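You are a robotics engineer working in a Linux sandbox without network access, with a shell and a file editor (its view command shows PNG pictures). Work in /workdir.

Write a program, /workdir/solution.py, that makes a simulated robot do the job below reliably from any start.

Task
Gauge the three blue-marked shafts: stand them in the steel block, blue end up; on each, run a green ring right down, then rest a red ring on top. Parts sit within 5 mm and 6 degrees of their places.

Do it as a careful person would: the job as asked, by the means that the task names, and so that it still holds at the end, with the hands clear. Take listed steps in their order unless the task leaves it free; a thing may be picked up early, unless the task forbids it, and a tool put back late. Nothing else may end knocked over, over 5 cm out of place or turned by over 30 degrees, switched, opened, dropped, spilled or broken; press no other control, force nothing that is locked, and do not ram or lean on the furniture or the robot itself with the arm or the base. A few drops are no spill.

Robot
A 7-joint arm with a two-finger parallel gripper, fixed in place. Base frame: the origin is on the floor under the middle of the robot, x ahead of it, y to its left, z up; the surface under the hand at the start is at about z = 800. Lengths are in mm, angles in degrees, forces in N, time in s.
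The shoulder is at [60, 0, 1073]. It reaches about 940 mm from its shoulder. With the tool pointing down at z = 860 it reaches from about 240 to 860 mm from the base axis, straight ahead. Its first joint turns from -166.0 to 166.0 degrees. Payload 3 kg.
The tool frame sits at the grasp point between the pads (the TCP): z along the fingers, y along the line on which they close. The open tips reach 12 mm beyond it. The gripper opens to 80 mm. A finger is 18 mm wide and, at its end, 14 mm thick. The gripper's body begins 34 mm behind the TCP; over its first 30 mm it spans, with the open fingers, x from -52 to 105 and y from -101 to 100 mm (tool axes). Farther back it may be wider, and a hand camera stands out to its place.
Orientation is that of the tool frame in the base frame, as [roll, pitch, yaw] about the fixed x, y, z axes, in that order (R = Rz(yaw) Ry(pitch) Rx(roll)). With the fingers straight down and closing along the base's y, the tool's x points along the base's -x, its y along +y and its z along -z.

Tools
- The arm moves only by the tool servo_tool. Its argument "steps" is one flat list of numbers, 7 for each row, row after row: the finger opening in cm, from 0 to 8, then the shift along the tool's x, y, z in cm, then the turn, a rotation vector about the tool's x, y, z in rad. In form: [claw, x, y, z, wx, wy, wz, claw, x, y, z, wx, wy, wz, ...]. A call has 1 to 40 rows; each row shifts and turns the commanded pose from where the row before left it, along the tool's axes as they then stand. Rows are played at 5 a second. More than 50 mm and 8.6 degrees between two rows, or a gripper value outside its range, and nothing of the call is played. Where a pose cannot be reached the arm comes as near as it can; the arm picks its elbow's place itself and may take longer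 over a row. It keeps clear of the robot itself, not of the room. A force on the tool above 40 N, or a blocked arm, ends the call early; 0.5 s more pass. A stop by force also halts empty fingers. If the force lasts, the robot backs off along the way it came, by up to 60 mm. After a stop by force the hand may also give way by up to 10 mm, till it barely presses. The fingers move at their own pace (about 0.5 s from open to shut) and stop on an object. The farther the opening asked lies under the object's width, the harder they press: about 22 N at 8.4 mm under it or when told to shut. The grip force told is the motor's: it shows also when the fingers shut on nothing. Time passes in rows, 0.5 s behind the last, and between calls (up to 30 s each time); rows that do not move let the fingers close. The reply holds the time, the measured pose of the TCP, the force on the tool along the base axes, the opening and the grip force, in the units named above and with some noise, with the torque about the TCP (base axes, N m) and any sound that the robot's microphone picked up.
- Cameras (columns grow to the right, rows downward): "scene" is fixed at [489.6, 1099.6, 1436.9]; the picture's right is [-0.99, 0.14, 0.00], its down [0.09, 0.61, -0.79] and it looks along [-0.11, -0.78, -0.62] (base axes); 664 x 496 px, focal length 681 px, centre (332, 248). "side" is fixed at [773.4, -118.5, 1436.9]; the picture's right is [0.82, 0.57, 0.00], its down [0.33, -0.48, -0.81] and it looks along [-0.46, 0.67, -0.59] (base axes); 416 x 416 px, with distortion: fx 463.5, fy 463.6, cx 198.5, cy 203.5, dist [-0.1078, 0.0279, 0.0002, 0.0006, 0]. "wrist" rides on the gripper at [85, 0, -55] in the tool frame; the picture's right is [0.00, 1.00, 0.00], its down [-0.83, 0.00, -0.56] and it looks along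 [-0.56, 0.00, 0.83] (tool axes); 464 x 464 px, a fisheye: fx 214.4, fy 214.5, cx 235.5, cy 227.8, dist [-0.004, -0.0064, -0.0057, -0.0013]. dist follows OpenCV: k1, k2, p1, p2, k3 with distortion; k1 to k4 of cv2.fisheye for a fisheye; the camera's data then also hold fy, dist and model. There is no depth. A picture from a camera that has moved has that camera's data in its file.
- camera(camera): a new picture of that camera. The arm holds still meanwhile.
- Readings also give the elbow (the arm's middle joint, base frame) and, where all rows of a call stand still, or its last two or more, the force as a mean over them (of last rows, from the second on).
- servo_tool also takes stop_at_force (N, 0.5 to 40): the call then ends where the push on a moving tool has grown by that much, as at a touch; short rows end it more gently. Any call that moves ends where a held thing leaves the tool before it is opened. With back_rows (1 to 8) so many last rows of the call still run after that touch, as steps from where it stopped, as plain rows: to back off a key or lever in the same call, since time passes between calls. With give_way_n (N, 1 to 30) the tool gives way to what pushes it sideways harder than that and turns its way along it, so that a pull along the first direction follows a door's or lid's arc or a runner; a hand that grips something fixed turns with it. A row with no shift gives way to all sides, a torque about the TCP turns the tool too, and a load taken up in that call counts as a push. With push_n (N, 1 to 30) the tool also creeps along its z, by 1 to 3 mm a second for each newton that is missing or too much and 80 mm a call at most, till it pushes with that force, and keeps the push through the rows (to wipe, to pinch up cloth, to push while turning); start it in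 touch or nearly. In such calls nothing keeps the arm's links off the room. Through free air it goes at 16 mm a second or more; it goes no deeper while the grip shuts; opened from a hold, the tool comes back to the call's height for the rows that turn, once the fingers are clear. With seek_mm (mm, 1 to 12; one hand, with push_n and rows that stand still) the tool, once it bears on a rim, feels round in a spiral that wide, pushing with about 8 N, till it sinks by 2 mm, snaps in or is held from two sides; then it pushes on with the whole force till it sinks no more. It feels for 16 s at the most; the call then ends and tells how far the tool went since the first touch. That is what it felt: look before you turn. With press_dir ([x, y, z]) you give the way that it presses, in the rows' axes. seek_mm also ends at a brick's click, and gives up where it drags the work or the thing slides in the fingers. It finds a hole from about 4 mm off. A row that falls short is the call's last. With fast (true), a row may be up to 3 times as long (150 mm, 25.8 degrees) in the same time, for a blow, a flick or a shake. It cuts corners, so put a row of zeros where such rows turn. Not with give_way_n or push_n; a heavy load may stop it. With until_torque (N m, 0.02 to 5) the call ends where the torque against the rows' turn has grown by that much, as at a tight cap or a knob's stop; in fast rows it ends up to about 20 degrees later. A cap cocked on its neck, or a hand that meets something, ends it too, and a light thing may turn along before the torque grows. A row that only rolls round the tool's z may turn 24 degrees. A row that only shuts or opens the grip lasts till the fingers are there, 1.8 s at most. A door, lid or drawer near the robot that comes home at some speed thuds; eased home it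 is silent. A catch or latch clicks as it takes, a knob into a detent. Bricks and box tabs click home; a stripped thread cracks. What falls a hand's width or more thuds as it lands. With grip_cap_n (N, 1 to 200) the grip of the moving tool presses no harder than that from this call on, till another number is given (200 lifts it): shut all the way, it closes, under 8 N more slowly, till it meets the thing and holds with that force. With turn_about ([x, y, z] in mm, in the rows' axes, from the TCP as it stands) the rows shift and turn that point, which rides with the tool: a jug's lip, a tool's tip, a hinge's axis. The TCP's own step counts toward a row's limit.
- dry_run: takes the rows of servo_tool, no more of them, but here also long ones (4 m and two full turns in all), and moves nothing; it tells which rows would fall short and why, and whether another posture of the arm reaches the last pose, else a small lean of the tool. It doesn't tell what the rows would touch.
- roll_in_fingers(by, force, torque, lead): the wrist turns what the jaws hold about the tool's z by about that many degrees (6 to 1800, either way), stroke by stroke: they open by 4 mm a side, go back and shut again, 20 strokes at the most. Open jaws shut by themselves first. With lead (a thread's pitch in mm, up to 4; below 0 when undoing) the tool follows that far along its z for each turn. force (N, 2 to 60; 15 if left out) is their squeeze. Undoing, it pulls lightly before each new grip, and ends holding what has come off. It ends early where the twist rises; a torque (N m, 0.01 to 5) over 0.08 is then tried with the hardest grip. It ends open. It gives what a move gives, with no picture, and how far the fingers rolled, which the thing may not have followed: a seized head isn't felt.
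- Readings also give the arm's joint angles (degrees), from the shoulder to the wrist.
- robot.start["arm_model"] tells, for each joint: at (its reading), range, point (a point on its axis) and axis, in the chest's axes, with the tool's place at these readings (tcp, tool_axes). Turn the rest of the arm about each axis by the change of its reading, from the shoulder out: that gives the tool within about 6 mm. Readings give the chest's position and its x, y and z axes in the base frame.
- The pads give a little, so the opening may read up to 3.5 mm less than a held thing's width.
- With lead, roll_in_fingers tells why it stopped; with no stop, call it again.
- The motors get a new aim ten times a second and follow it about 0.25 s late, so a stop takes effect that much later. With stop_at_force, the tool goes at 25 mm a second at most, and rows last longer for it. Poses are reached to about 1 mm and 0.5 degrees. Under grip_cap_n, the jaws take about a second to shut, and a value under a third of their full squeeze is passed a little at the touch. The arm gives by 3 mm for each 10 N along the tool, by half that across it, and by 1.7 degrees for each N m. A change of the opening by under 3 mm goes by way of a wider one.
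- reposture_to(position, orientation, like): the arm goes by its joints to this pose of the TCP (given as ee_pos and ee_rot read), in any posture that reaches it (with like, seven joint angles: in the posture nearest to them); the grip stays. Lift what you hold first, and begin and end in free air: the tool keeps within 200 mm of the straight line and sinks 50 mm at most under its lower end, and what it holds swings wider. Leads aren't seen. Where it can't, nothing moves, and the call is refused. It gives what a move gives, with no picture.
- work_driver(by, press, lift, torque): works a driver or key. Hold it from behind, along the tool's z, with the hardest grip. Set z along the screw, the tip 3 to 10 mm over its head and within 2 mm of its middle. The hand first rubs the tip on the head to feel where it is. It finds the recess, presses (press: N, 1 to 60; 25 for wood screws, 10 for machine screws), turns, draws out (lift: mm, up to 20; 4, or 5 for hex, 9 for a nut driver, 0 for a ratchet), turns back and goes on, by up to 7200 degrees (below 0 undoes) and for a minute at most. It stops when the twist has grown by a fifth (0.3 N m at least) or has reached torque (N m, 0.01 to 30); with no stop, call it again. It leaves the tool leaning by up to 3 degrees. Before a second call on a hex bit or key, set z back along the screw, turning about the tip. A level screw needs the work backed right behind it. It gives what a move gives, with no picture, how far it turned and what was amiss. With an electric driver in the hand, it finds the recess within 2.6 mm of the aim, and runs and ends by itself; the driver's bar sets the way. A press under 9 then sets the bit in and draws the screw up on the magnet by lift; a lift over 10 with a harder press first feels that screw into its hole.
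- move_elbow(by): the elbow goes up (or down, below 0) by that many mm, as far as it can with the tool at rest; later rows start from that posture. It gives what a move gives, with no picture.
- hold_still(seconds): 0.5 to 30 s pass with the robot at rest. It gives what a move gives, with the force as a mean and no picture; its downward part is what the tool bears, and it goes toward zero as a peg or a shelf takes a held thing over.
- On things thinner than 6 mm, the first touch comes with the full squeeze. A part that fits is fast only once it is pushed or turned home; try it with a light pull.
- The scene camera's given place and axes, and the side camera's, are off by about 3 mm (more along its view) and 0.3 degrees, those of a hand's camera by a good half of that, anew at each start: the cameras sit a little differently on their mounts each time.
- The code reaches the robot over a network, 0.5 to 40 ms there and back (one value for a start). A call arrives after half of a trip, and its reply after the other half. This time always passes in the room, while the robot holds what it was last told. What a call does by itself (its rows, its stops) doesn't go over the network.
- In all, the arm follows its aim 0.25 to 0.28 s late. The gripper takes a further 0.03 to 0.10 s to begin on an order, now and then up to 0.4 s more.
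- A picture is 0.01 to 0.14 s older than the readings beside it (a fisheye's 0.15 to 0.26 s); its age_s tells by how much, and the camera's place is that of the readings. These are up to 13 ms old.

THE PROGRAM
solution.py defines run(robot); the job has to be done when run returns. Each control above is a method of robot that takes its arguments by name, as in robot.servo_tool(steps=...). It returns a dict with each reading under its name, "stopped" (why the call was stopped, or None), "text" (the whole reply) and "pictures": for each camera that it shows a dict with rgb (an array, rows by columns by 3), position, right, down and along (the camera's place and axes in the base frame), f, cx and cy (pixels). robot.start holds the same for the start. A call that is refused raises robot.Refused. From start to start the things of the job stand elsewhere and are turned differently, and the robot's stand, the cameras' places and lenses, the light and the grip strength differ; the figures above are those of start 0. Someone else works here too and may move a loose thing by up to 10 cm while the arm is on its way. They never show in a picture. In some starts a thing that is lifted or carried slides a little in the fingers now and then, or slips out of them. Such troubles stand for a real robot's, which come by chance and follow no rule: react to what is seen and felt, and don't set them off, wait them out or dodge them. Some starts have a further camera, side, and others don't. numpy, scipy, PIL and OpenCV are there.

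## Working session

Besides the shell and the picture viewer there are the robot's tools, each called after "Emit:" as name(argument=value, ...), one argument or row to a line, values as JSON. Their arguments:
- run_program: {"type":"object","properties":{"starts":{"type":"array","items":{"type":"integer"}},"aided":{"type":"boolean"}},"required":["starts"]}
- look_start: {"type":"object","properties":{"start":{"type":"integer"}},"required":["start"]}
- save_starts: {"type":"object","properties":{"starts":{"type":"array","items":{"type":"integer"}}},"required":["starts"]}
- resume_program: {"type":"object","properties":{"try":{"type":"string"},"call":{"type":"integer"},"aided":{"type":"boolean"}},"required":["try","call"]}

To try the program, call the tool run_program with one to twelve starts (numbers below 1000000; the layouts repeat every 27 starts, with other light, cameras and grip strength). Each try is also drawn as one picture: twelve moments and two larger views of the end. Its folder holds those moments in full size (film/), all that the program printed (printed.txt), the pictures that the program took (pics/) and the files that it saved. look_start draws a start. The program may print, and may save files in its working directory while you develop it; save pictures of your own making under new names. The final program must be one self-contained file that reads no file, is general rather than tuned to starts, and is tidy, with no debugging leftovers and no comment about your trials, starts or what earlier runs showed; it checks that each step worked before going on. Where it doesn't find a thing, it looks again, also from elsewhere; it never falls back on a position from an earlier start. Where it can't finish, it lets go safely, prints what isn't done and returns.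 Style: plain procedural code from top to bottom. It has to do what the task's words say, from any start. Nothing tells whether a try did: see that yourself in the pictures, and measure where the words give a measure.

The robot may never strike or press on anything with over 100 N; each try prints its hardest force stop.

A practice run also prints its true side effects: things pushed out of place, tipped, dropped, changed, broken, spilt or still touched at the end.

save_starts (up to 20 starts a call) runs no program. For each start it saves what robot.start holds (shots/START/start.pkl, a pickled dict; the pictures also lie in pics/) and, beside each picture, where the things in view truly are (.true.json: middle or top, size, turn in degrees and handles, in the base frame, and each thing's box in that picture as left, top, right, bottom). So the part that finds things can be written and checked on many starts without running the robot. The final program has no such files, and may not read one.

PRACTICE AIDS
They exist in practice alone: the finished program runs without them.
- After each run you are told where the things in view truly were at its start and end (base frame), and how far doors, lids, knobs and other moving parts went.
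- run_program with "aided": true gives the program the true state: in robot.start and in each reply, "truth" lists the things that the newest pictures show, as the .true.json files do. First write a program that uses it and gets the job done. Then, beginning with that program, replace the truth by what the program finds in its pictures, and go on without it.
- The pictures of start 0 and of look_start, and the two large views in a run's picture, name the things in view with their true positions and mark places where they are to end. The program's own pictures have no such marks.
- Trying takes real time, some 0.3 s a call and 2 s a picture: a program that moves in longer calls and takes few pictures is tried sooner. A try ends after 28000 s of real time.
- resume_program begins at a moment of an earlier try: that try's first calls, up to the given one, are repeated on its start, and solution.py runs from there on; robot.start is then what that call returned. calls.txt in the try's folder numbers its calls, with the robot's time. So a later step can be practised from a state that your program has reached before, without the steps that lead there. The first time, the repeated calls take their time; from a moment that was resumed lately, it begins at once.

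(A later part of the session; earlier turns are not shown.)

```bash
cd /workdir; grep -v "settle<" runs/015_start2/log.txt | sed -n 14,120p | cut -c1-200
```

```text
  t23 c13 shift<set_fingers<pick_shaft<stand_shaft [565.2 514.9 906.1 -24.7  -0.1] F [ 0.2   0.07 -0.15] gap 79.9 [58, 42, -17, 83, 13, 57, 62]  
  t26 c14 follow<travel<lookouts<pick_shaft [ 424.3  451.1 1011.2   45.    -0.2] F [-0.21 -0.22  0.29] gap 79.9 [58, 9, -7, 116, 1, 55, 5]  
[pic 6 wrist lookouts]
  t31 c16 follow<travel<measure_shaft<pick_shaft [435.8 589.2 941.2 139.  -20.3] F [ 0.11 -0.12 -0.14] gap 79.9 [61, 36, 0, 84, -22, 65, -66]  
[pic 7 wrist measure_shaft]
  t33 c18 follow<travel<measure_shaft<pick_shaft [391.5 538.6 938.  139.  -19.9] F [-0.31 -0.63 -0.36] gap 79.9 [61, 25, 1, 103, -23, 58, -62]  
[pic 8 wrist measure_shaft]
   shaft [356.87 566.97 820.71] 0.11148325721291638 [139.06   0.06] 0.7641089
   grasp [432.21 501.73 822.   139.11 -34.  ] -0.604616138855846
  t35 c20 follow<travel<pick_shaft<stand_shaft [429.8 501.5 892.8 139.  -33.8] F [ 0.35 -0.3  -0.06] gap 25.5 [66, 30, -6, 104, -35, 58, -55]  
  t38 c21 follow<lower_onto<pick_shaft<stand_shaft [432.6 500.7 847.9 139.  -34.1] F [ 0.19  0.   -0.13] gap 25.5 [66, 35, -6, 103, -36, 55, -52]  
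  t44 c25 shift<lower_onto<pick_shaft<stand_shaft [431.6 501.5 821.7 139.  -34.1] F [-0.6 -0.1  0.8] gap 25.5 [66, 38, -6, 102, -37, 53, -51]  
  t46 c26 shift<set_fingers<pick_shaft<stand_shaft [431.6 501.5 821.7 139.  -34.1] F [-0.22 -0.21  0.18] gap 9.5 [66, 38, -5, 102, -37, 53, -51]  
[pic 9 wrist pick_shaft]
      truly in hand blue-marked shaft [-2.2 39.6 -0.5] [404. 473. 821.] -41.0 10 [815.0, 827.0]
      truly in hand blue-marked shaft [-1.   0.   0.1] [431. 502. 821.] -41.0 34 [814.0, 828.0]
  t47 c28 shift<pick_shaft<stand_shaft<<genexpr> [432.2 502.5 836.4 139.  -34.1] F [-0.3 -0.5 -1.2] gap 9.5 [66, 36, -5, 102, -37, 55, -52]  
  t48 c29 shift<pick_shaft<stand_shaft<<genexpr> [431.5 499.5 910.7 138.9 -34.2] F [ 0.3 -0.8 -1.7] gap 9.5 [65, 28, -4, 104, -36, 61, -56]  
[pic 10 wrist pick_shaft]
      truly in hand blue-marked shaft [-1.  -0.1  0.2] [431. 500. 910.] -41.0 34 [903.0, 917.0]
  t55 c31 follow<stand_shaft<<genexpr> [ 473.9  582.4 1004.3  105.4   56. ] F [-0.35  0.61 -1.61] gap 9.5 [40, 25, 8, 103, 74, 43, -112]  
[pic 11 wrist stand_shaft]
      truly in hand blue-marked shaft [-0.9 -0.3  0.1] [ 474.  583. 1005.] 157.0 90 [880.0, 1130.0]
  t57 c33 shift<stand_shaft<<genexpr> [474.  584.3 966.2 105.4  56.1] F [ 0.1 -0.6 -1.9] gap 9.5 [39, 29, 9, 103, 76, 42, -116]  
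[pic 12 wrist stand_shaft]
      truly in hand blue-marked shaft [-1.3  0.3  0.7] [476. 584. 966.] 155.0 90 [841.0, 1091.0]
  t71 c45 shift<feel_in<stand_shaft<<genexpr> [475.2 582.1 959.3 105.4  56. ] F [ 0.5 -0.4 -1.8] gap 9.5 [41, 29, 7, 103, 77, 42, -117]  
   feel [0. 0. 0.] [-0.38  0.35 -4.01]
  t74 c46 shift<stand_shaft<<genexpr> [476.  580.7 932.4 105.5  56.1] F [-2.3  0.2  5.3] gap 9.5 [40, 32, 8, 102, 79, 42, -120]  
   depth [  0.01  -0.94 -30.91]
[pic 13 wrist stand_shaft]
      truly in hand blue-marked shaft [-1.2 -0.3  0.7] [476. 582. 933.] 131.0 90 [808.0, 1058.0]
  t77 c48 shift<set_fingers<stand_shaft<<genexpr> [475.8 580.8 932.4 105.4  56.1] F [ 0.06 -0.04 -0.04] gap 33.7 [40, 32, 8, 102, 79, 41, -120]  
  t80 c49 follow<back_away<stand_shaft<<genexpr> [ 485.4  536.9 1091.8  105.3   56. ] F [-0.2  -0.32  0.61] gap 33.7 [37, 14, 6, 107, 68, 50, -105]  
[pic 14 wrist stand_shaft]
   stood [ 0.15 -0.41 -3.18]
  t82 c51 follow<stand_shaft<<genexpr> [ 486.7  537.5 1092.5  105.    15. ] F [-0.03 -0.26  0.26] gap 33.7 [49, 19, 0, 92, 14, 60, -62]  
  t84 c52 shift<set_fingers<pick_shaft<stand_shaft [ 486.7  537.5 1092.6  105.    15. ] F [ 0.21 -0.18  0.01] gap 80.1 [49, 19, 0, 92, 14, 60, -62]  
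  t87 c53 follow<travel<lookouts<pick_shaft [ 422.8  451.8 1012.6   44.9   -0.2] F [-0.49 -0.2  -0.38] gap 80.1 [57, 8, -6, 116, 1, 55, 5]  
[pic 15 wrist lookouts]
  t93 c55 follow<travel<measure_shaft<pick_shaft [407.2 560.2 939.9 139.3 -19.9] F [-0.12  0.46 -0.6 ] gap 80.1 [64, 29, -1, 96, -21, 60, -64]  
[pic 16 wrist measure_shaft]
  t98 c57 follow<travel<measure_shaft<pick_shaft [362.2 510.2 939.8 138.8 -19.9] F [-0.05  0.47 -0.45] gap 80.1 [65, 19, -1, 112, -22, 56, -60]  
[pic 17 wrist measure_shaft]
   shaft [328.93 538.28 820.07] 0.03191239521725766 [139.18  -2.06] 0.7604152
   grasp [404.18 473.28 824.65 139.18 -36.06] 1.1402972955148343
  t102 c59 follow<travel<pick_shaft<stand_shaft [402.9 472.9 896.2 139.2 -36.3] F [ 0.06  0.46 -0.49] gap 26.4 [65, 25, -3, 112, -40, 59, -50]  
  t105 c60 follow<lower_onto<pick_shaft<stand_shaft [404.8 472.1 850.3 139.2 -36. ] F [ 0.25 -0.36 -0.01] gap 26.4 [65, 30, -3, 111, -41, 55, -47]  
  t110 c63 shift<lower_onto<pick_shaft<stand_shaft [404.3 472.9 825.8 139.1 -36. ] F [ 0.  -0.5  0.3] gap 26.4 [65, 33, -3, 110, -42, 53, -45]  
  t112 c64 shift<set_fingers<pick_shaft<stand_shaft [404.3 473.  825.7 139.1 -36. ] F [-0.18  0.08 -0.11] gap 9.6 [65, 33, -3, 110, -42, 53, -45]  
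[pic 18 wrist pick_shaft]
      truly in hand blue-marked shaft [-4.8 40.4  2.5] [376. 444. 821.] -41.0 15 [815.0, 827.0]
      truly in hand blue-marked shaft [-2.9  0.2  3.7] [404. 473. 821.] -41.0 11 [815.0, 827.0]
  t113 c66 shift<pick_shaft<stand_shaft<<genexpr> [404.3 473.6 839.2 139.1 -36. ] F [-0.9  0.3 -0.8] gap 9.6 [65, 31, -3, 111, -42, 55, -46]  
  t115 c67 shift<pick_shaft<stand_shaft<<genexpr> [404.6 473.1 913.9 139.1 -36. ] F [ 0.3  0.5 -1.3] gap 9.6 [64, 23, -1, 111, -39, 61, -51]  
[pic 19 wrist pick_shaft]
      truly in hand blue-marked shaft [-3.7 -0.3  3.4] [404. 474. 909.] -41.0 11 [903.0, 915.0]
  t121 c69 follow<stand_shaft<<genexpr> [ 514.   539.7 1003.4  104.9   56.1] F [-0.04  0.29 -1.53] gap 9.6 [39, 24, 2, 104, 74, 49, -114]  
[pic 20 wrist stand_shaft]
      truly in hand blue-marked shaft [-3.  -0.1  3.3] [ 513.  544. 1004.] 106.0 92 [879.0, 1129.0]
  t123 c71 shift<stand_shaft<<genexpr> [514.4 539.3 966.8 104.9  56.2] F [ 1.4 -0.3 -1.1] gap 9.6 [38, 28, 3, 103, 76, 47, -118]  
[pic 21 wrist stand_shaft]
      truly in hand blue-marked shaft [-3.6 -0.1  3.2] [514. 545. 966.] 106.0 92 [841.0, 1091.0]
  t134 c80 shift<feel_in<stand_shaft<<genexpr> [515.1 540.2 962.1 104.9  56.1] F [ 0.5 -0.2  1.2] gap 9.6 [40, 28, 1, 103, 77, 48, -119] stopped in row 8: the force on the tool changed by as much a 
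   feel [0. 0. 0.] [-0.12 -0.69 -0.55]
  t134 c81 shift<feel_in<stand_shaft<<genexpr> [516.3 540.4 963.7 104.9  56.1] F [-1.1  0.1 -1.3] gap 9.6 [40, 28, 1, 103, 77, 48, -119]  
  t142 c87 shift<feel_in<stand_shaft<<genexpr> [515.7 541.3 962.2 104.9  56.1] F [ 0.4 -0.5 -0.1] gap 9.6 [40, 28, 2, 103, 77, 48, -119] stopped in row 7: the force on the tool changed by as much a 
   feel [0.  0.2 0. ] [ 0.72  0.48 -0.45]
  t143 c88 shift<feel_in<stand_shaft<<genexpr> [515.5 541.5 964.6 104.9  56.1] F [ 0.   0.  -1.9] gap 9.6 [40, 28, 2, 103, 77, 48, -118]  
  t148 c92 shift<feel_in<stand_shaft<<genexpr> [515.  541.  962.  104.9  56.2] F [-0.5 -0.1  1. ] gap 9.6 [40, 28, 2, 103, 77, 48, -119] stopped in row 6: the force on the tool changed by as much a 
   feel [-0.2  0.2  0. ] [-0.04  0.39 -0.65]
  t149 c93 shift<feel_in<stand_shaft<<genexpr> [515.  541.  964.2 104.9  56.1] F [-1.2 -0.5 -0.3] gap 9.6 [40, 28, 2, 103, 76, 48, -118]  
  t153 c96 shift<feel_in<stand_shaft<<genexpr> [514.5 540.9 962.2 104.9  56.2] F [0.  1.  0.1] gap 9.6 [40, 28, 2, 103, 77, 48, -119] stopped in row 7: the force on the tool changed by as much a 
   feel [-0.5  0.   0. ] [-0.66  0.25 -0.45]
  t154 c97 shift<feel_in<stand_shaft<<genexpr> [515.6 540.7 964.4 104.9  56.1] F [-0.3 -0.3 -1.9] gap 9.6 [40, 28, 2, 103, 76, 48, -118]  
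  t156 c98 shift<feel_in<stand_shaft<<genexpr> [514.7 541.5 962.2 104.9  56.4] F [-0.5  0.4 -0.2] gap 9.6 [39, 28, 2, 103, 77, 48, -119] stopped in row 7: the force on the tool changed by as much a 
   feel [ 0.4 -0.3  0. ] [-0.45  1.31 -0.44]
  t156 c99 shift<feel_in<stand_shaft<<genexpr> [514.9 540.3 964.6 104.9  56.4] F [ 0.5 -0.8 -1.3] gap 9.6 [39, 28, 2, 103, 77, 48, -119]  
  t163 c104 shift<feel_in<stand_shaft<<genexpr> [515.5 540.  962.2 104.9  56.4] F [0. 1. 1.] gap 9.6 [39, 28, 2, 103, 77, 48, -119] stopped in row 6: the force on the tool changed by as much a 
   feel [ 0.4 -0.3  0. ] [ 0.35 -0.19 -0.44]
  t164 c105 shift<feel_in<stand_shaft<<genexpr> [515.1 539.8 964.1 104.9  56.4] F [ 0.5  0.5 -0.5] gap 9.6 [39, 28, 2, 103, 77, 48, -119]  
  t171 c111 shift<feel_in<stand_shaft<<genexpr> [513.7 540.5 962.  104.9  56.4] F [-0.5 -0.3 -0.6] gap 9.6 [39, 28, 3, 103, 77, 48, -119] stopped in row 4: the force on the tool changed by as much a 
   feel [-0.7 -0.4  0. ] [-1.45  0.31 -0.64]
  t172 c112 shift<feel_in<stand_shaft<<genexpr> [513.7 540.2 964.8 104.9  56.4] F [ 0.5 -0.1 -0.8] gap 9.6 [39, 28, 3, 103, 77, 48, -119]  
  t178 c117 shift<feel_in<stand_shaft<<genexpr> [514.9 539.1 962.1 104.9  56.4] F [ 0.7 -0.4  1. ] gap 9.6 [39, 28, 3, 103, 77, 48, -119] stopped in row 7: the force on the tool changed by as much a 
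   feel [-0.6 -0.4  0. ] [-0.25 -1.09 -0.54]
  t179 c118 shift<feel_in<stand_shaft<<genexpr> [513.7 539.8 964.6 104.9  56.4] F [ 0.   0.1 -1.4] gap 9.6 [39, 28, 3, 103, 76, 48, -119]  
  t185 c123 shift<feel_in<stand_shaft<<genexpr> [514.4 539.8 962.  104.9  56.4] F [-0.6 -1.3  0.1] gap 9.6 [39, 28, 3, 103, 77, 48, -119] stopped in row 6: the force on the tool changed by as much a 
   feel [-0.6 -0.3  0. ] [-0.75 -0.39 -0.64]
  t186 c124 shift<feel_in<stand_shaft<<genexpr> [514.3 539.9 963.7 104.9  56.4] F [-0.2  0.2 -1.6] gap 9.6 [39, 28, 3, 103, 76, 48, -119]  
  t192 c129 shift<feel_in<stand_shaft<<genexpr> [516.1 539.7 962.2 104.8  56.4] F [ 0.  -0.4 -0.3] gap 9.6 [38, 28, 3, 103, 76, 48, -119] stopped in row 5: the force on the tool changed by as much a 
   feel [ 0.8 -0.5  0. ] [ 0.95 -0.49 -0.44]
  t193 c130 shift<feel_in<stand_shaft<<genexpr> [517.  539.8 964.9 104.9  56.4] F [ 0.3 -0.1 -1.1] gap 9.6 [38, 28, 3, 103, 76, 48, -118]  
  t201 c136 shift<feel_in<stand_shaft<<genexpr> [515.8 540.5 962.2 104.9  56.4] F [0.4 0.  1. ] gap 9.6 [38, 28, 3, 103, 76, 47, -119] stopped in row 7: the force on the tool changed by as much a 
   feel [0.2 0.9 0. ] [ 0.65  0.31 -0.44]
  t202 c137 shift<feel_in<stand_shaft<<genexpr> [515.7 540.6 964.9 104.9  56.4] F [ 0.2 -0.2 -1.9] gap 9.6 [38, 28, 3, 103, 76, 48, -118]  
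  t204 c139 shift<feel_in<stand_shaft<<genexpr> [514.7 541.  962.1 104.9  56.4] F [ 0.7 -0.1  0.3] gap 9.6 [38, 28, 4, 103, 76, 47, -119] stopped in row 5: the force on the tool changed by as much a 
   feel [0.1 0.9 0. ] [-0.45  0.81 -0.54]
  t205 c140 shift<feel_in<stand_shaft<<genexpr> [514.6 541.2 964.7 104.9  56.4] F [-0.8  0.4 -2.2] gap 9.6 [38, 28, 4, 103, 76, 47, -119]  
  t213 c146 shift<feel_in<stand_shaft<<genexpr> [516.1 541.5 962.1 104.9  56.4] F [ 1.  -0.7  0.9] gap 9.6 [38, 29, 4, 103, 76, 47, -119] stopped in row 7: the force on the tool changed by as much a 
   feel [0.3 1.  0. ] [ 1.06  1.34 -0.54]
  t214 c147 shift<feel_in<stand_shaft<<genexpr> [516.1 541.8 964.7 104.9  56.4] F [ 0.2 -0.5 -0.9] gap 9.6 [38, 28, 4, 103, 76, 47, -118]  
  t221 c153 shift<feel_in<stand_shaft<<genexpr> [514.7 539.1 962.4 104.9  56.4] F [-0.4  0.1 -0.6] gap 9.6 [38, 28, 4, 103, 76, 47, -119] stopped in row 6: the force on the tool changed by as much a 
   feel [ 0.5 -0.9  0. ] [-0.45 -1.09 -0.24]
  t222 c154 shift<feel_in<stand_shaft<<genexpr> [515.  538.1 963.8 104.9  56.4] F [ 1.  -0.1 -1.6] gap 9.6 [38, 28, 4, 104, 76, 47, -119]  
  t226 c157 shift<feel_in<stand_shaft<<genexpr> [515.7 542.1 962.1 104.9  56.4] F [-0.8  0.5  0.6] gap 9.6 [38, 29, 4, 103, 76, 47, -119] stopped in row 7: the force on the tool changed by as much a 
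   feel [0.3 1.  0. ] [ 0.43  1.87 -0.54]
```

```bash
cd /workdir; ls; ls dev runs; cat build.sh; cat dev/head.py dev/p1_geom.py dev/p2_motion.py
```

```text
build.sh
dev
e1.py
e2.py
e3.py
e4.py
e5.py
e6.py
e7.py
k2.py
k3.py
kin.py
mont.py
pics
runs
shots
solution.py
start0
summ.py
v
view.py
vis0.py
xlib.py
dev:
collect.py
e8.py
head.py
hooks.py
lay.py
lib.py
p1_geom.py
p2_motion.py
p3_block.py
p4_parts.py
p5_job.py
t_block.py
t_cal.py
t_cal2.py
t_cal3.py
t_ring.py
t_ring2.py
t_sh.py
t_sh2.py

runs:
003_start2
004_start2
005_start2
006_start2
007_start3
008_start2
009_start2
010_start2
011_start2
012_start0
012_start24
012_start7
013_start0
014_start1
014_start11
014_start17
014_start19
014_start26
014_start5
015_start2
cd /workdir; cat dev/head.py dev/p1_geom.py dev/p2_motion.py dev/p3_block.py dev/p4_parts.py dev/p5_job.py dev/hooks.py $1 > solution.py; python3 -m pyflakes solution.py 2>/dev/null | grep -v redefin; python3 -c "exec(open('solution.py').read())"
"""Stands three shafts in the gauge block, runs a green ring down each and rests a red ring on top.

A pose is [x, y, z, heading, tilt]: the fingers close level, across the heading, and point
down and, by the tilt, towards the heading. Lengths are in mm, angles in degrees.
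"""
import cv2
import numpy as np
from scipy.optimize import least_squares
from scipy.spatial.transform import Rotation as Rot

UP = np.array([0.0, 0.0, 1.0])
STILL = np.zeros(3)
SHOULDER = np.array([60.0, 0.0, 1073.0])
MAX_REACH = 700.0                # from the shoulder to the wrist
CAMERA = np.array([85.0, 0.0, -55.0])
BENCH = 800.0
BLOCK_TOP = BENCH + 38
HOLE_PITCH, HOLE_DEPTH = 56.0, 30.0
SHAFT_HALF = 125.0
MARK = 99.5                      # from a shaft's middle to the middle of its blue mark
ON_REST = BENCH + 21             # height of a shaft's axis on the wooden rest
RING_HALF = 5.0                  # half of a ring's thickness
RING_OPENING = 46.0
SHAFT_TOP = BLOCK_TOP - HOLE_DEPTH + 2 * SHAFT_HALF
STEP_Z = SHAFT_TOP - 12      # where a standing shaft gets its full thickness
SHAFT_TILT, RING_TILT = 56.0, 50.0   # tilts at which an upright shaft passes by the hand
SAFE_Z = SHAFT_TOP + 37          # the hand passes over standing shafts at this height

state = {"mount": np.zeros(6), "bias": np.zeros(3)}


class GiveUp(Exception):
    pass


# ---------------------------------------------------------------- geometry and pictures

def unit(v):
    return v / np.linalg.norm(v, axis=-1, keepdims=True)


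def level(heading):
    return np.array([np.cos(np.radians(heading)), np.sin(np.radians(heading)), 0.0])


def bearing(v):
    return np.degrees(np.arctan2(v[1], v[0]))


def wrap(angle):
    return (angle + 180) % 360 - 180


def frame(heading, tilt):
    """Tool axes: fingers down, swung towards the heading by tilt, closing across the heading."""
    h, t = level(heading), np.radians(tilt)
    z = h * np.sin(t) - UP * np.cos(t)
    x = -h * np.cos(t) - UP * np.sin(t)
    return np.c_[x, np.cross(z, x), z]


def make_view(picture, on_hand):
    return dict(picture, img=picture["rgb"].astype(np.float32), on_hand=on_hand,
                eye=np.array(picture["position"], float),
                axes=np.array([picture["right"], picture["down"], picture["along"]], float))


def camera_pose(view, mount=None):
    """Place and axes of a view's camera; the hand camera's are corrected by its measured mount."""
    if not view["on_hand"]:
        return view["eye"], view["axes"]
    mount = state["mount"] if mount is None else mount
    return view["eye"] - state["bias"] + mount[:3] @ view["axes"], Rot.from_rotvec(mount[3:]).as_matrix() @ view["axes"]


def project(view, points, mount=None):
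    eye, axes = camera_pose(view, mount)
    x, y, z = np.moveaxis((points - eye) @ axes.T, -1, 0)
    k = view.get("dist", [0] * 5)
    if view.get("model") == "fisheye":
        r = np.hypot(x, y) + 1e-9
        t = np.arctan2(r, z)
        s = t * np.polyval([k[3], k[2], k[1], k[0], 1], t * t) / r
        u, v, seen = x * s, y * s, t < 1.07
    else:
        u, v = x / np.maximum(z, 1), y / np.maximum(z, 1)
        r2 = u * u + v * v
        s, seen = np.polyval([k[4], k[1], k[0], 1], r2), (z > 1) & (r2 < 1)
        u, v = (u * s + 2 * k[2] * u * v + k[3] * (r2 + 2 * u * u),
                v * s + 2 * k[3] * u * v + k[2] * (r2 + 2 * v * v))
    pixels = np.stack([view["f"] * u + view["cx"], view.get("fy", view["f"]) * v + view["cy"]], -1)
    return pixels, seen


def sample(view, points, image=None):
    """Colours at a 2-D array of points in space; NaN where the camera doesn't see them."""
    pixels, seen = project(view, points)
    image = view["img"] if image is None else image
    seen = seen & (pixels > 0).all(-1) & (pixels < np.array(image.shape[1::-1]) - 1).all(-1)
    out = cv2.remap(image, pixels.astype(np.float32), None, cv2.INTER_CUBIC)
    out[~seen] = np.nan
    return out


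def plan_grid(centre, half, step):
    """Level square grid of points round a centre."""
    t = np.arange(-half, half + step / 2, step)
    return np.asarray(centre, float) + np.stack([*np.meshgrid(t, t), np.zeros((len(t), len(t)))], -1)


def circle(n):
    return np.array([level(a) for a in np.arange(n) * 360 / n])


def peaks(score, least, apart):
    top = (score >= cv2.dilate(score, np.ones((apart, apart), np.uint8))) & (score > least)
    rows, cols = np.nonzero(top)
    order = np.argsort(-score[rows, cols])
    return rows[order], cols[order]


def round_about(image, radius, n=12):
    """The image as seen at n places on a circle about each pixel."""
    return np.array([np.roll(image, np.round(-radius * d[1::-1]).astype(int), (0, 1)) for d in circle(n)])


# ---------------------------------------------------------------- moving

def note(reply):
    state.update(p=np.array(reply["ee_pos"], float), gap=reply["finger_gap"],
                 R=Rot.from_euler("xyz", reply["ee_rot"], degrees=True).as_matrix(),
                 force=np.array(reply.get("mean force", reply["wrist_force"]), float))
    return reply


def make_pose(p, heading, tilt):
    """A pose, with the turn of the heading that the last joint can take at that place."""
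    middle = bearing(p) + 45
    return np.array([*p, middle + wrap(heading - middle), tilt], float)


def pose():
    h, z = np.cross(state["R"][:, 1], UP), state["R"][:, 2]
    return make_pose(state["p"], bearing(h), np.degrees(np.arctan2(z @ h, -z[2])))


def in_room(point):
    """Where a point that rides with the tool is now."""
    return state["p"] + state["R"] @ point


def in_hand(point):
    return state["R"].T @ (point - state["p"])


def play(places, axes, **options):
    """Takes the tool through places and axes, a row each; tells whether it got to the end."""
    p, R = state["p"], state["R"]
    rows = []
    for q, Q in zip(places, axes):
        rows.append([state["opening"] / 10, *(R.T @ (q - p) / 10), *Rot.from_matrix(R.T @ Q).as_rotvec()])
        p, R = q, Q
    for first in range(0, len(rows), 40):
        reply = note(state["robot"].servo_tool(steps=np.ravel(rows[first:first + 40]).tolist(), **options))
        if reply["stopped"] or any("out of reach" in key for key in reply):
            return False
    return True


def between(poses, pace=35):
    """Rows along straight lines through the poses."""
    rows = []
    for a, b in zip(poses, poses[1:]):
        count = int(max(np.linalg.norm((b - a)[:3]) / pace, np.linalg.norm((b - a)[3:]) / 6.5)) + 1
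        rows += list(np.linspace(a, b, count + 1)[1:])
    return rows


def follow(rows, **options):
    rows = list(rows) + [rows[-1]] * 2
    return play([row[:3] for row in rows], [frame(*row[3:]) for row in rows], **options)


def shift(*legs, pace=20, **options):
    """Straight moves, one after the other, with no turn."""
    places = [state["p"]]
    for leg in legs:
        places += list(np.linspace(places[-1], places[-1] + leg, int(np.linalg.norm(leg) / pace) + 2)[1:])
    return play(places[1:], [state["R"]] * len(places), **options)


def set_fingers(opening, **options):
    state["opening"] = opening
    shift(STILL, STILL, STILL, STILL, **options)


def settle(target, point=np.zeros(3), within=0.4):
    """Brings a point that rides with the tool to the target; the detour frees the joints."""
    for gain in (1, 0.7, 0.7, 0.7, 0.7):
        miss = target - in_room(point)
        if np.linalg.norm(miss[:2]) < within and abs(miss[2]) < 1:
            break
        shift(gain * miss + 1.5 * UP, -1.5 * UP, STILL)


def arm_at(q):
    """Wrist, forearm direction, wrist axis, wrist bend and reach used at a pose, with the elbow up."""
    z = frame(*q[3:])[:, 2]
    wrist = knuckle = q[:3] - 207 * z
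    for _ in range(5):
        span = wrist - SHOULDER
        out, reach = unit(span * [1, 1, 0]), np.linalg.norm(span)
        pitch = np.arcsin(span[2] / reach) - np.arccos(min(1, (47520 + reach ** 2) / (786 * reach))) - 0.21
        fore, left = out * np.cos(pitch) + UP * np.sin(pitch), np.cross(UP, out)
        sense = np.sign(np.cross(fore, z) @ left)
        axis = unit(sense * np.cross(fore, z) + 0.05 * left)
        wrist = (wrist + knuckle - 88 * unit(np.cross(z, axis))) / 2
    return wrist, fore, axis, sense * np.degrees(np.arccos(fore @ z)), reach


def within_reach(q):
    """The pose, drawn in towards the shoulder if it lies too far out."""
    q = q.copy()
    for _ in range(3):
        q[:2] -= max(0, arm_at(q)[4] - MAX_REACH) * unit(q[:2] - SHOULDER[:2])
    return q


def at_height(q, z):
    return np.array([q[0], q[1], z, q[3], q[4]])


def obstacles():
    """Points, with radii, on the block and on the shafts that stand in it."""
    points = [[0, 0, 0, 0]]
    if "holes" in state:
        along, across = state["along"], np.cross(state["along"], UP)
        points += [[*(state["holes"][1] + a * along + b * across), 0]
                   for a in np.linspace(-88, 88, 13) for b in np.linspace(-32, 32, 5)]
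    for foot in state["standing"]:
        points += [[*foot[:2], z, 6] for z in np.arange(SHAFT_TOP - 4, BLOCK_TOP, -10)]
        points += [[*foot[:2], SHAFT_TOP - 8, 17], [*foot[:2], BLOCK_TOP, 14]]
    return np.array(points, float)


def hand_boxes(opening):
    """Boxes round the hand, as lowest and highest corner in the tool's axes."""
    inner, outer = opening / 2, opening / 2 + 15
    return np.array([[[-10, inner, -34], [10, outer, 12]], [[-10, -outer, -34], [10, -inner, 12]],
                     [[-12, inner, -34], [12, outer + 12, -12]], [[-12, -outer - 12, -34], [12, -inner, -12]],
                     [[-24, -102, -70], [24, 102, -34]], [[-33, -102, -105], [33, 102, -70]],
                     [[-53, -22, -82], [-24, 22, -46]], [[24, -26, -100], [114, 26, -49]],
                     [[-50, -50, -260], [50, 50, -105]]])


def clearance(q, points, opening):
    """The least room between hand or forearm and these obstacles."""
    local = (points[:, :3] - q[:3]) @ frame(*q[3:])
    boxes = hand_boxes(opening)
    beyond = np.maximum(boxes[:, None, 0] - local, local - boxes[:, None, 1])
    hand = np.linalg.norm(np.maximum(beyond, 0), axis=-1) + np.minimum(beyond.max(-1), 0)
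    wrist, fore, axis = arm_at(q)[:3]
    balls = wrist + np.array([[0, 0], [0, 80], [-70, 80], [-140, 60], [-210, 20], [-290, 0]]) @ [fore, axis]
    arm = np.linalg.norm(balls[:, None] - points[:, :3], axis=-1) - 75
    return (np.vstack([hand, arm]) - points[:, 3]).min()


def travel(goal):
    """Goes to a pose in free air: straight if there is room, else over the top of the shafts."""
    start, points = pose(), obstacles()
    rows = between([start, goal], 15)
    if min(clearance(q, points, state["opening"]) for q in rows) > 25 and abs(goal[3] - start[3]) < 130:
        corners = [start, goal]
    else:
        corners = [start, at_height(start, max(start[2], SAFE_Z)), at_height(goal, max(goal[2], SAFE_Z)), goal]
    rows = [within_reach(q) for q in between(corners, 30)]
    for _ in range(2):
        if follow(rows):
            return
        rows = between([pose(), at_height(pose(), SAFE_Z), at_height(goal, SAFE_Z), goal], 30)
        rows = [within_reach(q) for q in rows]
    raise GiveUp("the arm cannot get to where it has to work")


def look(camera="wrist"):
    view = make_view(state["robot"].camera(camera=camera)["pictures"][camera], camera == "wrist")
    if view["on_hand"]:
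        state["views"] = state["views"][-39:] + [view]
    return view


def aim_at(target, heading, tilt, dip, distance):
    """The pose in which the hand camera sees the target at this distance, dip degrees below level."""
    eye = target - distance * (level(heading) * np.cos(np.radians(dip)) - UP * np.sin(np.radians(dip)))
    return make_pose(eye - frame(heading, tilt) @ CAMERA, heading, tilt)
```

```bash
cd /workdir; cat dev/p3_block.py dev/p4_parts.py
```

```text
# ---------------------------------------------------------------- finding the block

def ray(view, point):
    return unit(point - camera_pose(view)[0])


def fit_dark_disc(view, centre, radius):
    """Middle of a dark round opening in a level face, as this view has it; None if there is none."""
    spokes, radii = circle(32), np.arange(radius - 2.5, radius + 2.5, 0.1)
    for _ in range(4):
        grey = sample(view, centre + spokes[:, None] * radii[:, None]).mean(-1)
        if np.isnan(grey).any():
            return None
        rise = np.gradient(cv2.GaussianBlur(np.log(grey.clip(0) + 40), (0, 0), 2, sigmaY=0.5), axis=1)
        rim = radii[rise.argmax(1)]
        fit = least_squares(lambda x: spokes[:, :2] @ x[:2] + x[2] - rim, [0, 0, radius], loss="cauchy", f_scale=0.3)
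        centre = centre + [*fit.x[:2], 0]
    return centre if np.mean(abs(fit.fun) < 0.5) > 0.7 and abs(fit.x[2] - radius) < 1.2 else None


def find_hole_rows(view, centre, half, step=1.5):
    """Rows of three holes in a smooth top, as (score, holes), the best first."""
    grid = plan_grid([centre[0], centre[1], BLOCK_TOP], half, step)
    core = cv2.GaussianBlur(sample(view, grid).mean(-1), (0, 0), 2 / step)
    around = round_about(core, 11 / step)
    dark = np.nan_to_num((2 * around.min(0) - around.mean(0) - core) / (around.mean(0) + 10))
    rows, cols = (index[:150] for index in peaks(dark, 0.08, int(12 / step)))
    spots, depth = grid[rows, cols], dark[rows, cols]
    found = []
    for i, j in np.argwhere(np.triu(abs(np.linalg.norm(spots[:, None] - spots, axis=-1) - 2 * HOLE_PITCH) < 9)):
        off = np.linalg.norm(spots - (spots[i] + spots[j]) / 2, axis=1)
        k = off.argmin()
        if off[k] < 3:
            along = unit(spots[j] - spots[i])
            lanes = np.array([-20, -13, 13, 20])[:, None, None] * np.cross(UP, along)
            top = sample(view, spots[k] + lanes + np.arange(-76, 77, 2)[:, None] * along).mean(-1)
            rough = np.nanmean(abs(top[:, 3:] - top[:, :-3])) / np.nanmean(top)
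            found.append((depth[[i, j, k]].min() / (1 + (rough / 0.04) ** 2), spots[[i, k, j]]))
    return sorted(found, key=lambda row: -row[0])


def set_block(holes):
    """Keeps the holes from the robot's right to its left, and the heading square to their row."""
    if np.cross(holes[1], holes[2] - holes[0])[2] < 0:
        holes = holes[::-1]
    along = unit((holes[2] - holes[0]) * [1, 1, 0])
    state.update(holes=holes, along=along, normal=bearing(along) - 90)


def measure_block():
    """Looks at the holes from several sides, and fits their places and the hand camera's mount."""
    seen, offsets = [], []
    for aside, turn, tilt, dip, distance in [(70, 0, 0, 75, 160), (40, 75, -25, 90, 140), (0, 60, 45, 45, 150),
                                             (0, 0, 25, 60, 125), (-70, 0, 0, 70, 135), (-20, -70, 0, 70, 130)]:
        travel(aim_at(state["holes"][1] + aside * state["along"], state["normal"] + turn, tilt, dip, distance))
        view = look()
        offsets.append(view["eye"] - in_room(CAMERA))
        rows = find_hole_rows(view, state["holes"][1], 100, 0.75)
        if rows and not seen:
            set_block(rows[0][1])
        for spot in rows[0][1] if rows else state["holes"]:
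            middle = fit_dark_disc(view, spot, 4.5)
            if middle is not None:
                index = np.linalg.norm(state["holes"] - middle, axis=1).argmin()
                seen.append((view, index, project(view, middle)[0]))
    if len(seen) < 9:
        return False
    state["bias"] = np.mean(offsets, 0)

    def holes_of(x):
        return x[:3] + np.outer([-1, 0, 1], level(x[3])) * HOLE_PITCH

    def misses(x):
        pixels = [(project(view, holes_of(x)[index], x[4:])[0] - pixel) / 0.3 for view, index, pixel in seen]
        return np.r_[np.arcsinh(np.ravel(pixels)), x[4:7] / 1.5, x[7:] / 0.0025, (x[2] - BLOCK_TOP) / 0.4]

    fit = least_squares(misses, np.r_[state["holes"][1], bearing(state["along"]), state["mount"]], x_scale="jac")
    if np.median(abs(fit.fun)) > 1.6:
        return False
    state["mount"] = fit.x[4:]
    set_block(holes_of(np.r_[fit.x[:2], BLOCK_TOP, fit.x[3]]))
    state["low things"].append((state["holes"][1], state["along"], 90, 34))
    return True


def find_block():
    """Tries the best rows of holes in the first pictures, then sweeps the bench with the hand camera."""
    views = [make_view(picture, name == "wrist") for name, picture in state["robot"].start["pictures"].items()]
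    for azimuth in (45, 10, 80, -25, None):
        rows = sorted((row for view in views for row in find_hole_rows(view, [350, 100], 800)), key=lambda row: -row[0])
        for score, holes in rows[:3]:
            if score > 0.1 and 350 < np.linalg.norm(holes[1][:2]) < 1000:
                set_block(holes)
                if measure_block():
                    return
        if azimuth is not None:
            travel(make_pose(560 * level(azimuth) + SAFE_Z * UP, azimuth, 0))
            views = [look(), look("scene")]
    raise GiveUp("the steel block was not found")


# ---------------------------------------------------------------- finding shafts and rings

def greenness(colours):
    return (colours[..., 1] - colours[..., 0]) / (colours[..., 1] + colours[..., 0] + 20)


def blueness(colours):
    return (colours[..., 2] - colours[..., :2].max(-1)) / (colours[..., 2] + 20)


def crossing(sights):
    """The point nearest to some (view, point on its ray), and the farthest that a ray passes by."""
    across = [np.eye(3) - np.outer(ray(view, point), ray(view, point)) for view, point in sights]
    point = np.linalg.solve(sum(across), sum(a @ p for a, (_, p) in zip(across, sights)))
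    return point, max(np.linalg.norm(a @ (point - p)) for a, (_, p) in zip(across, sights))


def nearest_to_ray(spots, view, point):
    return min(spots, key=lambda spot: np.linalg.norm(np.cross(spot - point, ray(view, spot))), default=None)


def find_marks(view, grid):
    """Middles of the patches on a grid of points that look like a shaft's blue mark."""
    right, down = grid[0, 1] - grid[0, 0], grid[1, 0] - grid[0, 0]
    step = np.linalg.norm(right)
    blue = (np.nan_to_num(blueness(sample(view, grid))) > 0.2).astype(np.uint8)
    blue = cv2.morphologyEx(blue, cv2.MORPH_OPEN, np.ones((2 * int(2 / step) + 1,) * 2, np.uint8))
    _, _, stats, middles = cv2.connectedComponentsWithStats(blue)
    return [grid[0, 0] + middle @ [right, down] for stat, middle in zip(stats[1:], middles[1:])
            if 70 < stat[4] * step ** 2 < 600 and max(stat[2:4]) * step < 45]


def mark_near(view, point, half):
    """The blue mark that this view shows nearest to a point, or None."""
    sight, t = ray(view, point), np.arange(-half, half, 0.4)
    right = unit(np.cross(sight, view["axes"][1]))
    grid = point + t[:, None] * right + t[:, None, None] * np.cross(sight, right)
    return nearest_to_ray(find_marks(view, grid), view, point)


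def ridge(view, mark, ways, stations=np.arange(20, 216, 5)):
    """How much a steel rod shows behind the mark, for each way that its blue end may point."""
    axis = mark - ways[:, None] * stations[:, None]
    across = unit(np.cross(ways[:, None], ray(view, axis)))
    steel = view["img"].min(-1)
    lanes = [sample(view, axis + t * across, steel) for t in (-8, -3.5, -1.2, 1.2, 3.5, 8)]
    body = np.mean(lanes[1:5], 0)
    return np.nan_to_num(((body - np.maximum(lanes[0], lanes[5])) / (body + 20)).clip(-0.1, 0.4)).mean(1)


def find_shafts(view, centre, half):
    """Lying shafts, as (mark, way that the blue end points)."""
    found, ways = [], circle(360)
    upright = [foot + (SHAFT_TOP - SHAFT_HALF + MARK - BLOCK_TOP) * UP for foot in state["standing"]]
    for mark in find_marks(view, plan_grid([*centre[:2], ON_REST], half, 1.0)):
        score = ridge(view, mark, ways)
        if score.max() > 0.12 and all(np.linalg.norm(np.cross(mark - p, ray(view, mark))) > 15 for p in upright):
            found.append((mark, ways[score.argmax()]))
    return found


def find_rings(view, centre, half):
    """Rings that lie flat with their faces at about the centre's height, as (colour, middle of the face)."""
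    grid = plan_grid(centre, half, 1.0)
    core = cv2.GaussianBlur(sample(view, grid).mean(-1), (0, 0), 1.8)
    face = round_about(core, 9).mean(0)
    found = []
    for spot in grid[peaks(np.nan_to_num((face - core) / (face + 10)), 0.2, 13)][:500]:
        colours = sample(view, spot + circle(24)[:, None] * np.array([0, 2.5, 7.5, 10, 14.5, 24])[:, None])
        if np.isnan(colours[:, :5]).any():
            continue
        grey, green = colours.mean(-1), greenness(colours)
        face_tint, outside = np.median(green[:, 2:4]), np.median(np.nan_to_num(green[:, 5]))
        low, rim, high = np.percentile(green[:, 4], [25, 50, 75])
        if (grey[:, :2].mean() > 0.66 * np.percentile(grey[:, 2:4].max(1), 20) or face_tint > 0.12
                or np.percentile(abs(green[:, 2:4] - face_tint), 85) > 0.15 or np.median(blueness(colours[:, 4])) > 0.1):
            continue
        if rim > max(face_tint + 0.07, 0.04) and low > face_tint + 0.02:
            found.append(("green", spot))
        elif rim < min(max(face_tint, outside) - 0.09, face_tint, -0.08) and high < -0.02:
            found.append(("red", spot))
    return found


def mat_mask(view):
    """1 where a picture shows the bench's green mat."""
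    if "mat" not in view:
        logs = np.log(cv2.GaussianBlur(view["img"], (0, 0), 1) + 8)
        tint = logs[..., [0, 2]] - logs[..., [1]]
        green = (tint[..., 0] < -0.25) & (tint[..., 1] < -0.08)
        usual = np.median(tint[green], 0) if green.sum() > 2000 else np.nan
        view["mat"] = (green & (abs(tint - usual) < [0.2, 0.13]).all(-1)).astype(np.float32)
    return view["mat"]


def seen_free(points):
    """Which points have been seen against the mat, or lie over a thing known to be lower."""
    free = np.zeros(points.shape[:-1], bool)
    for view in state["views"]:
        free |= sample(view, points, mat_mask(view)) > 0.8
    for middle, way, length, width in state["low things"]:
        offset = points - middle
        over = (abs(offset @ way) < length) & (abs(offset @ np.cross(UP, way)) < width)
        free = np.where(over, offset[..., 2] > 0, free)
    return free
```

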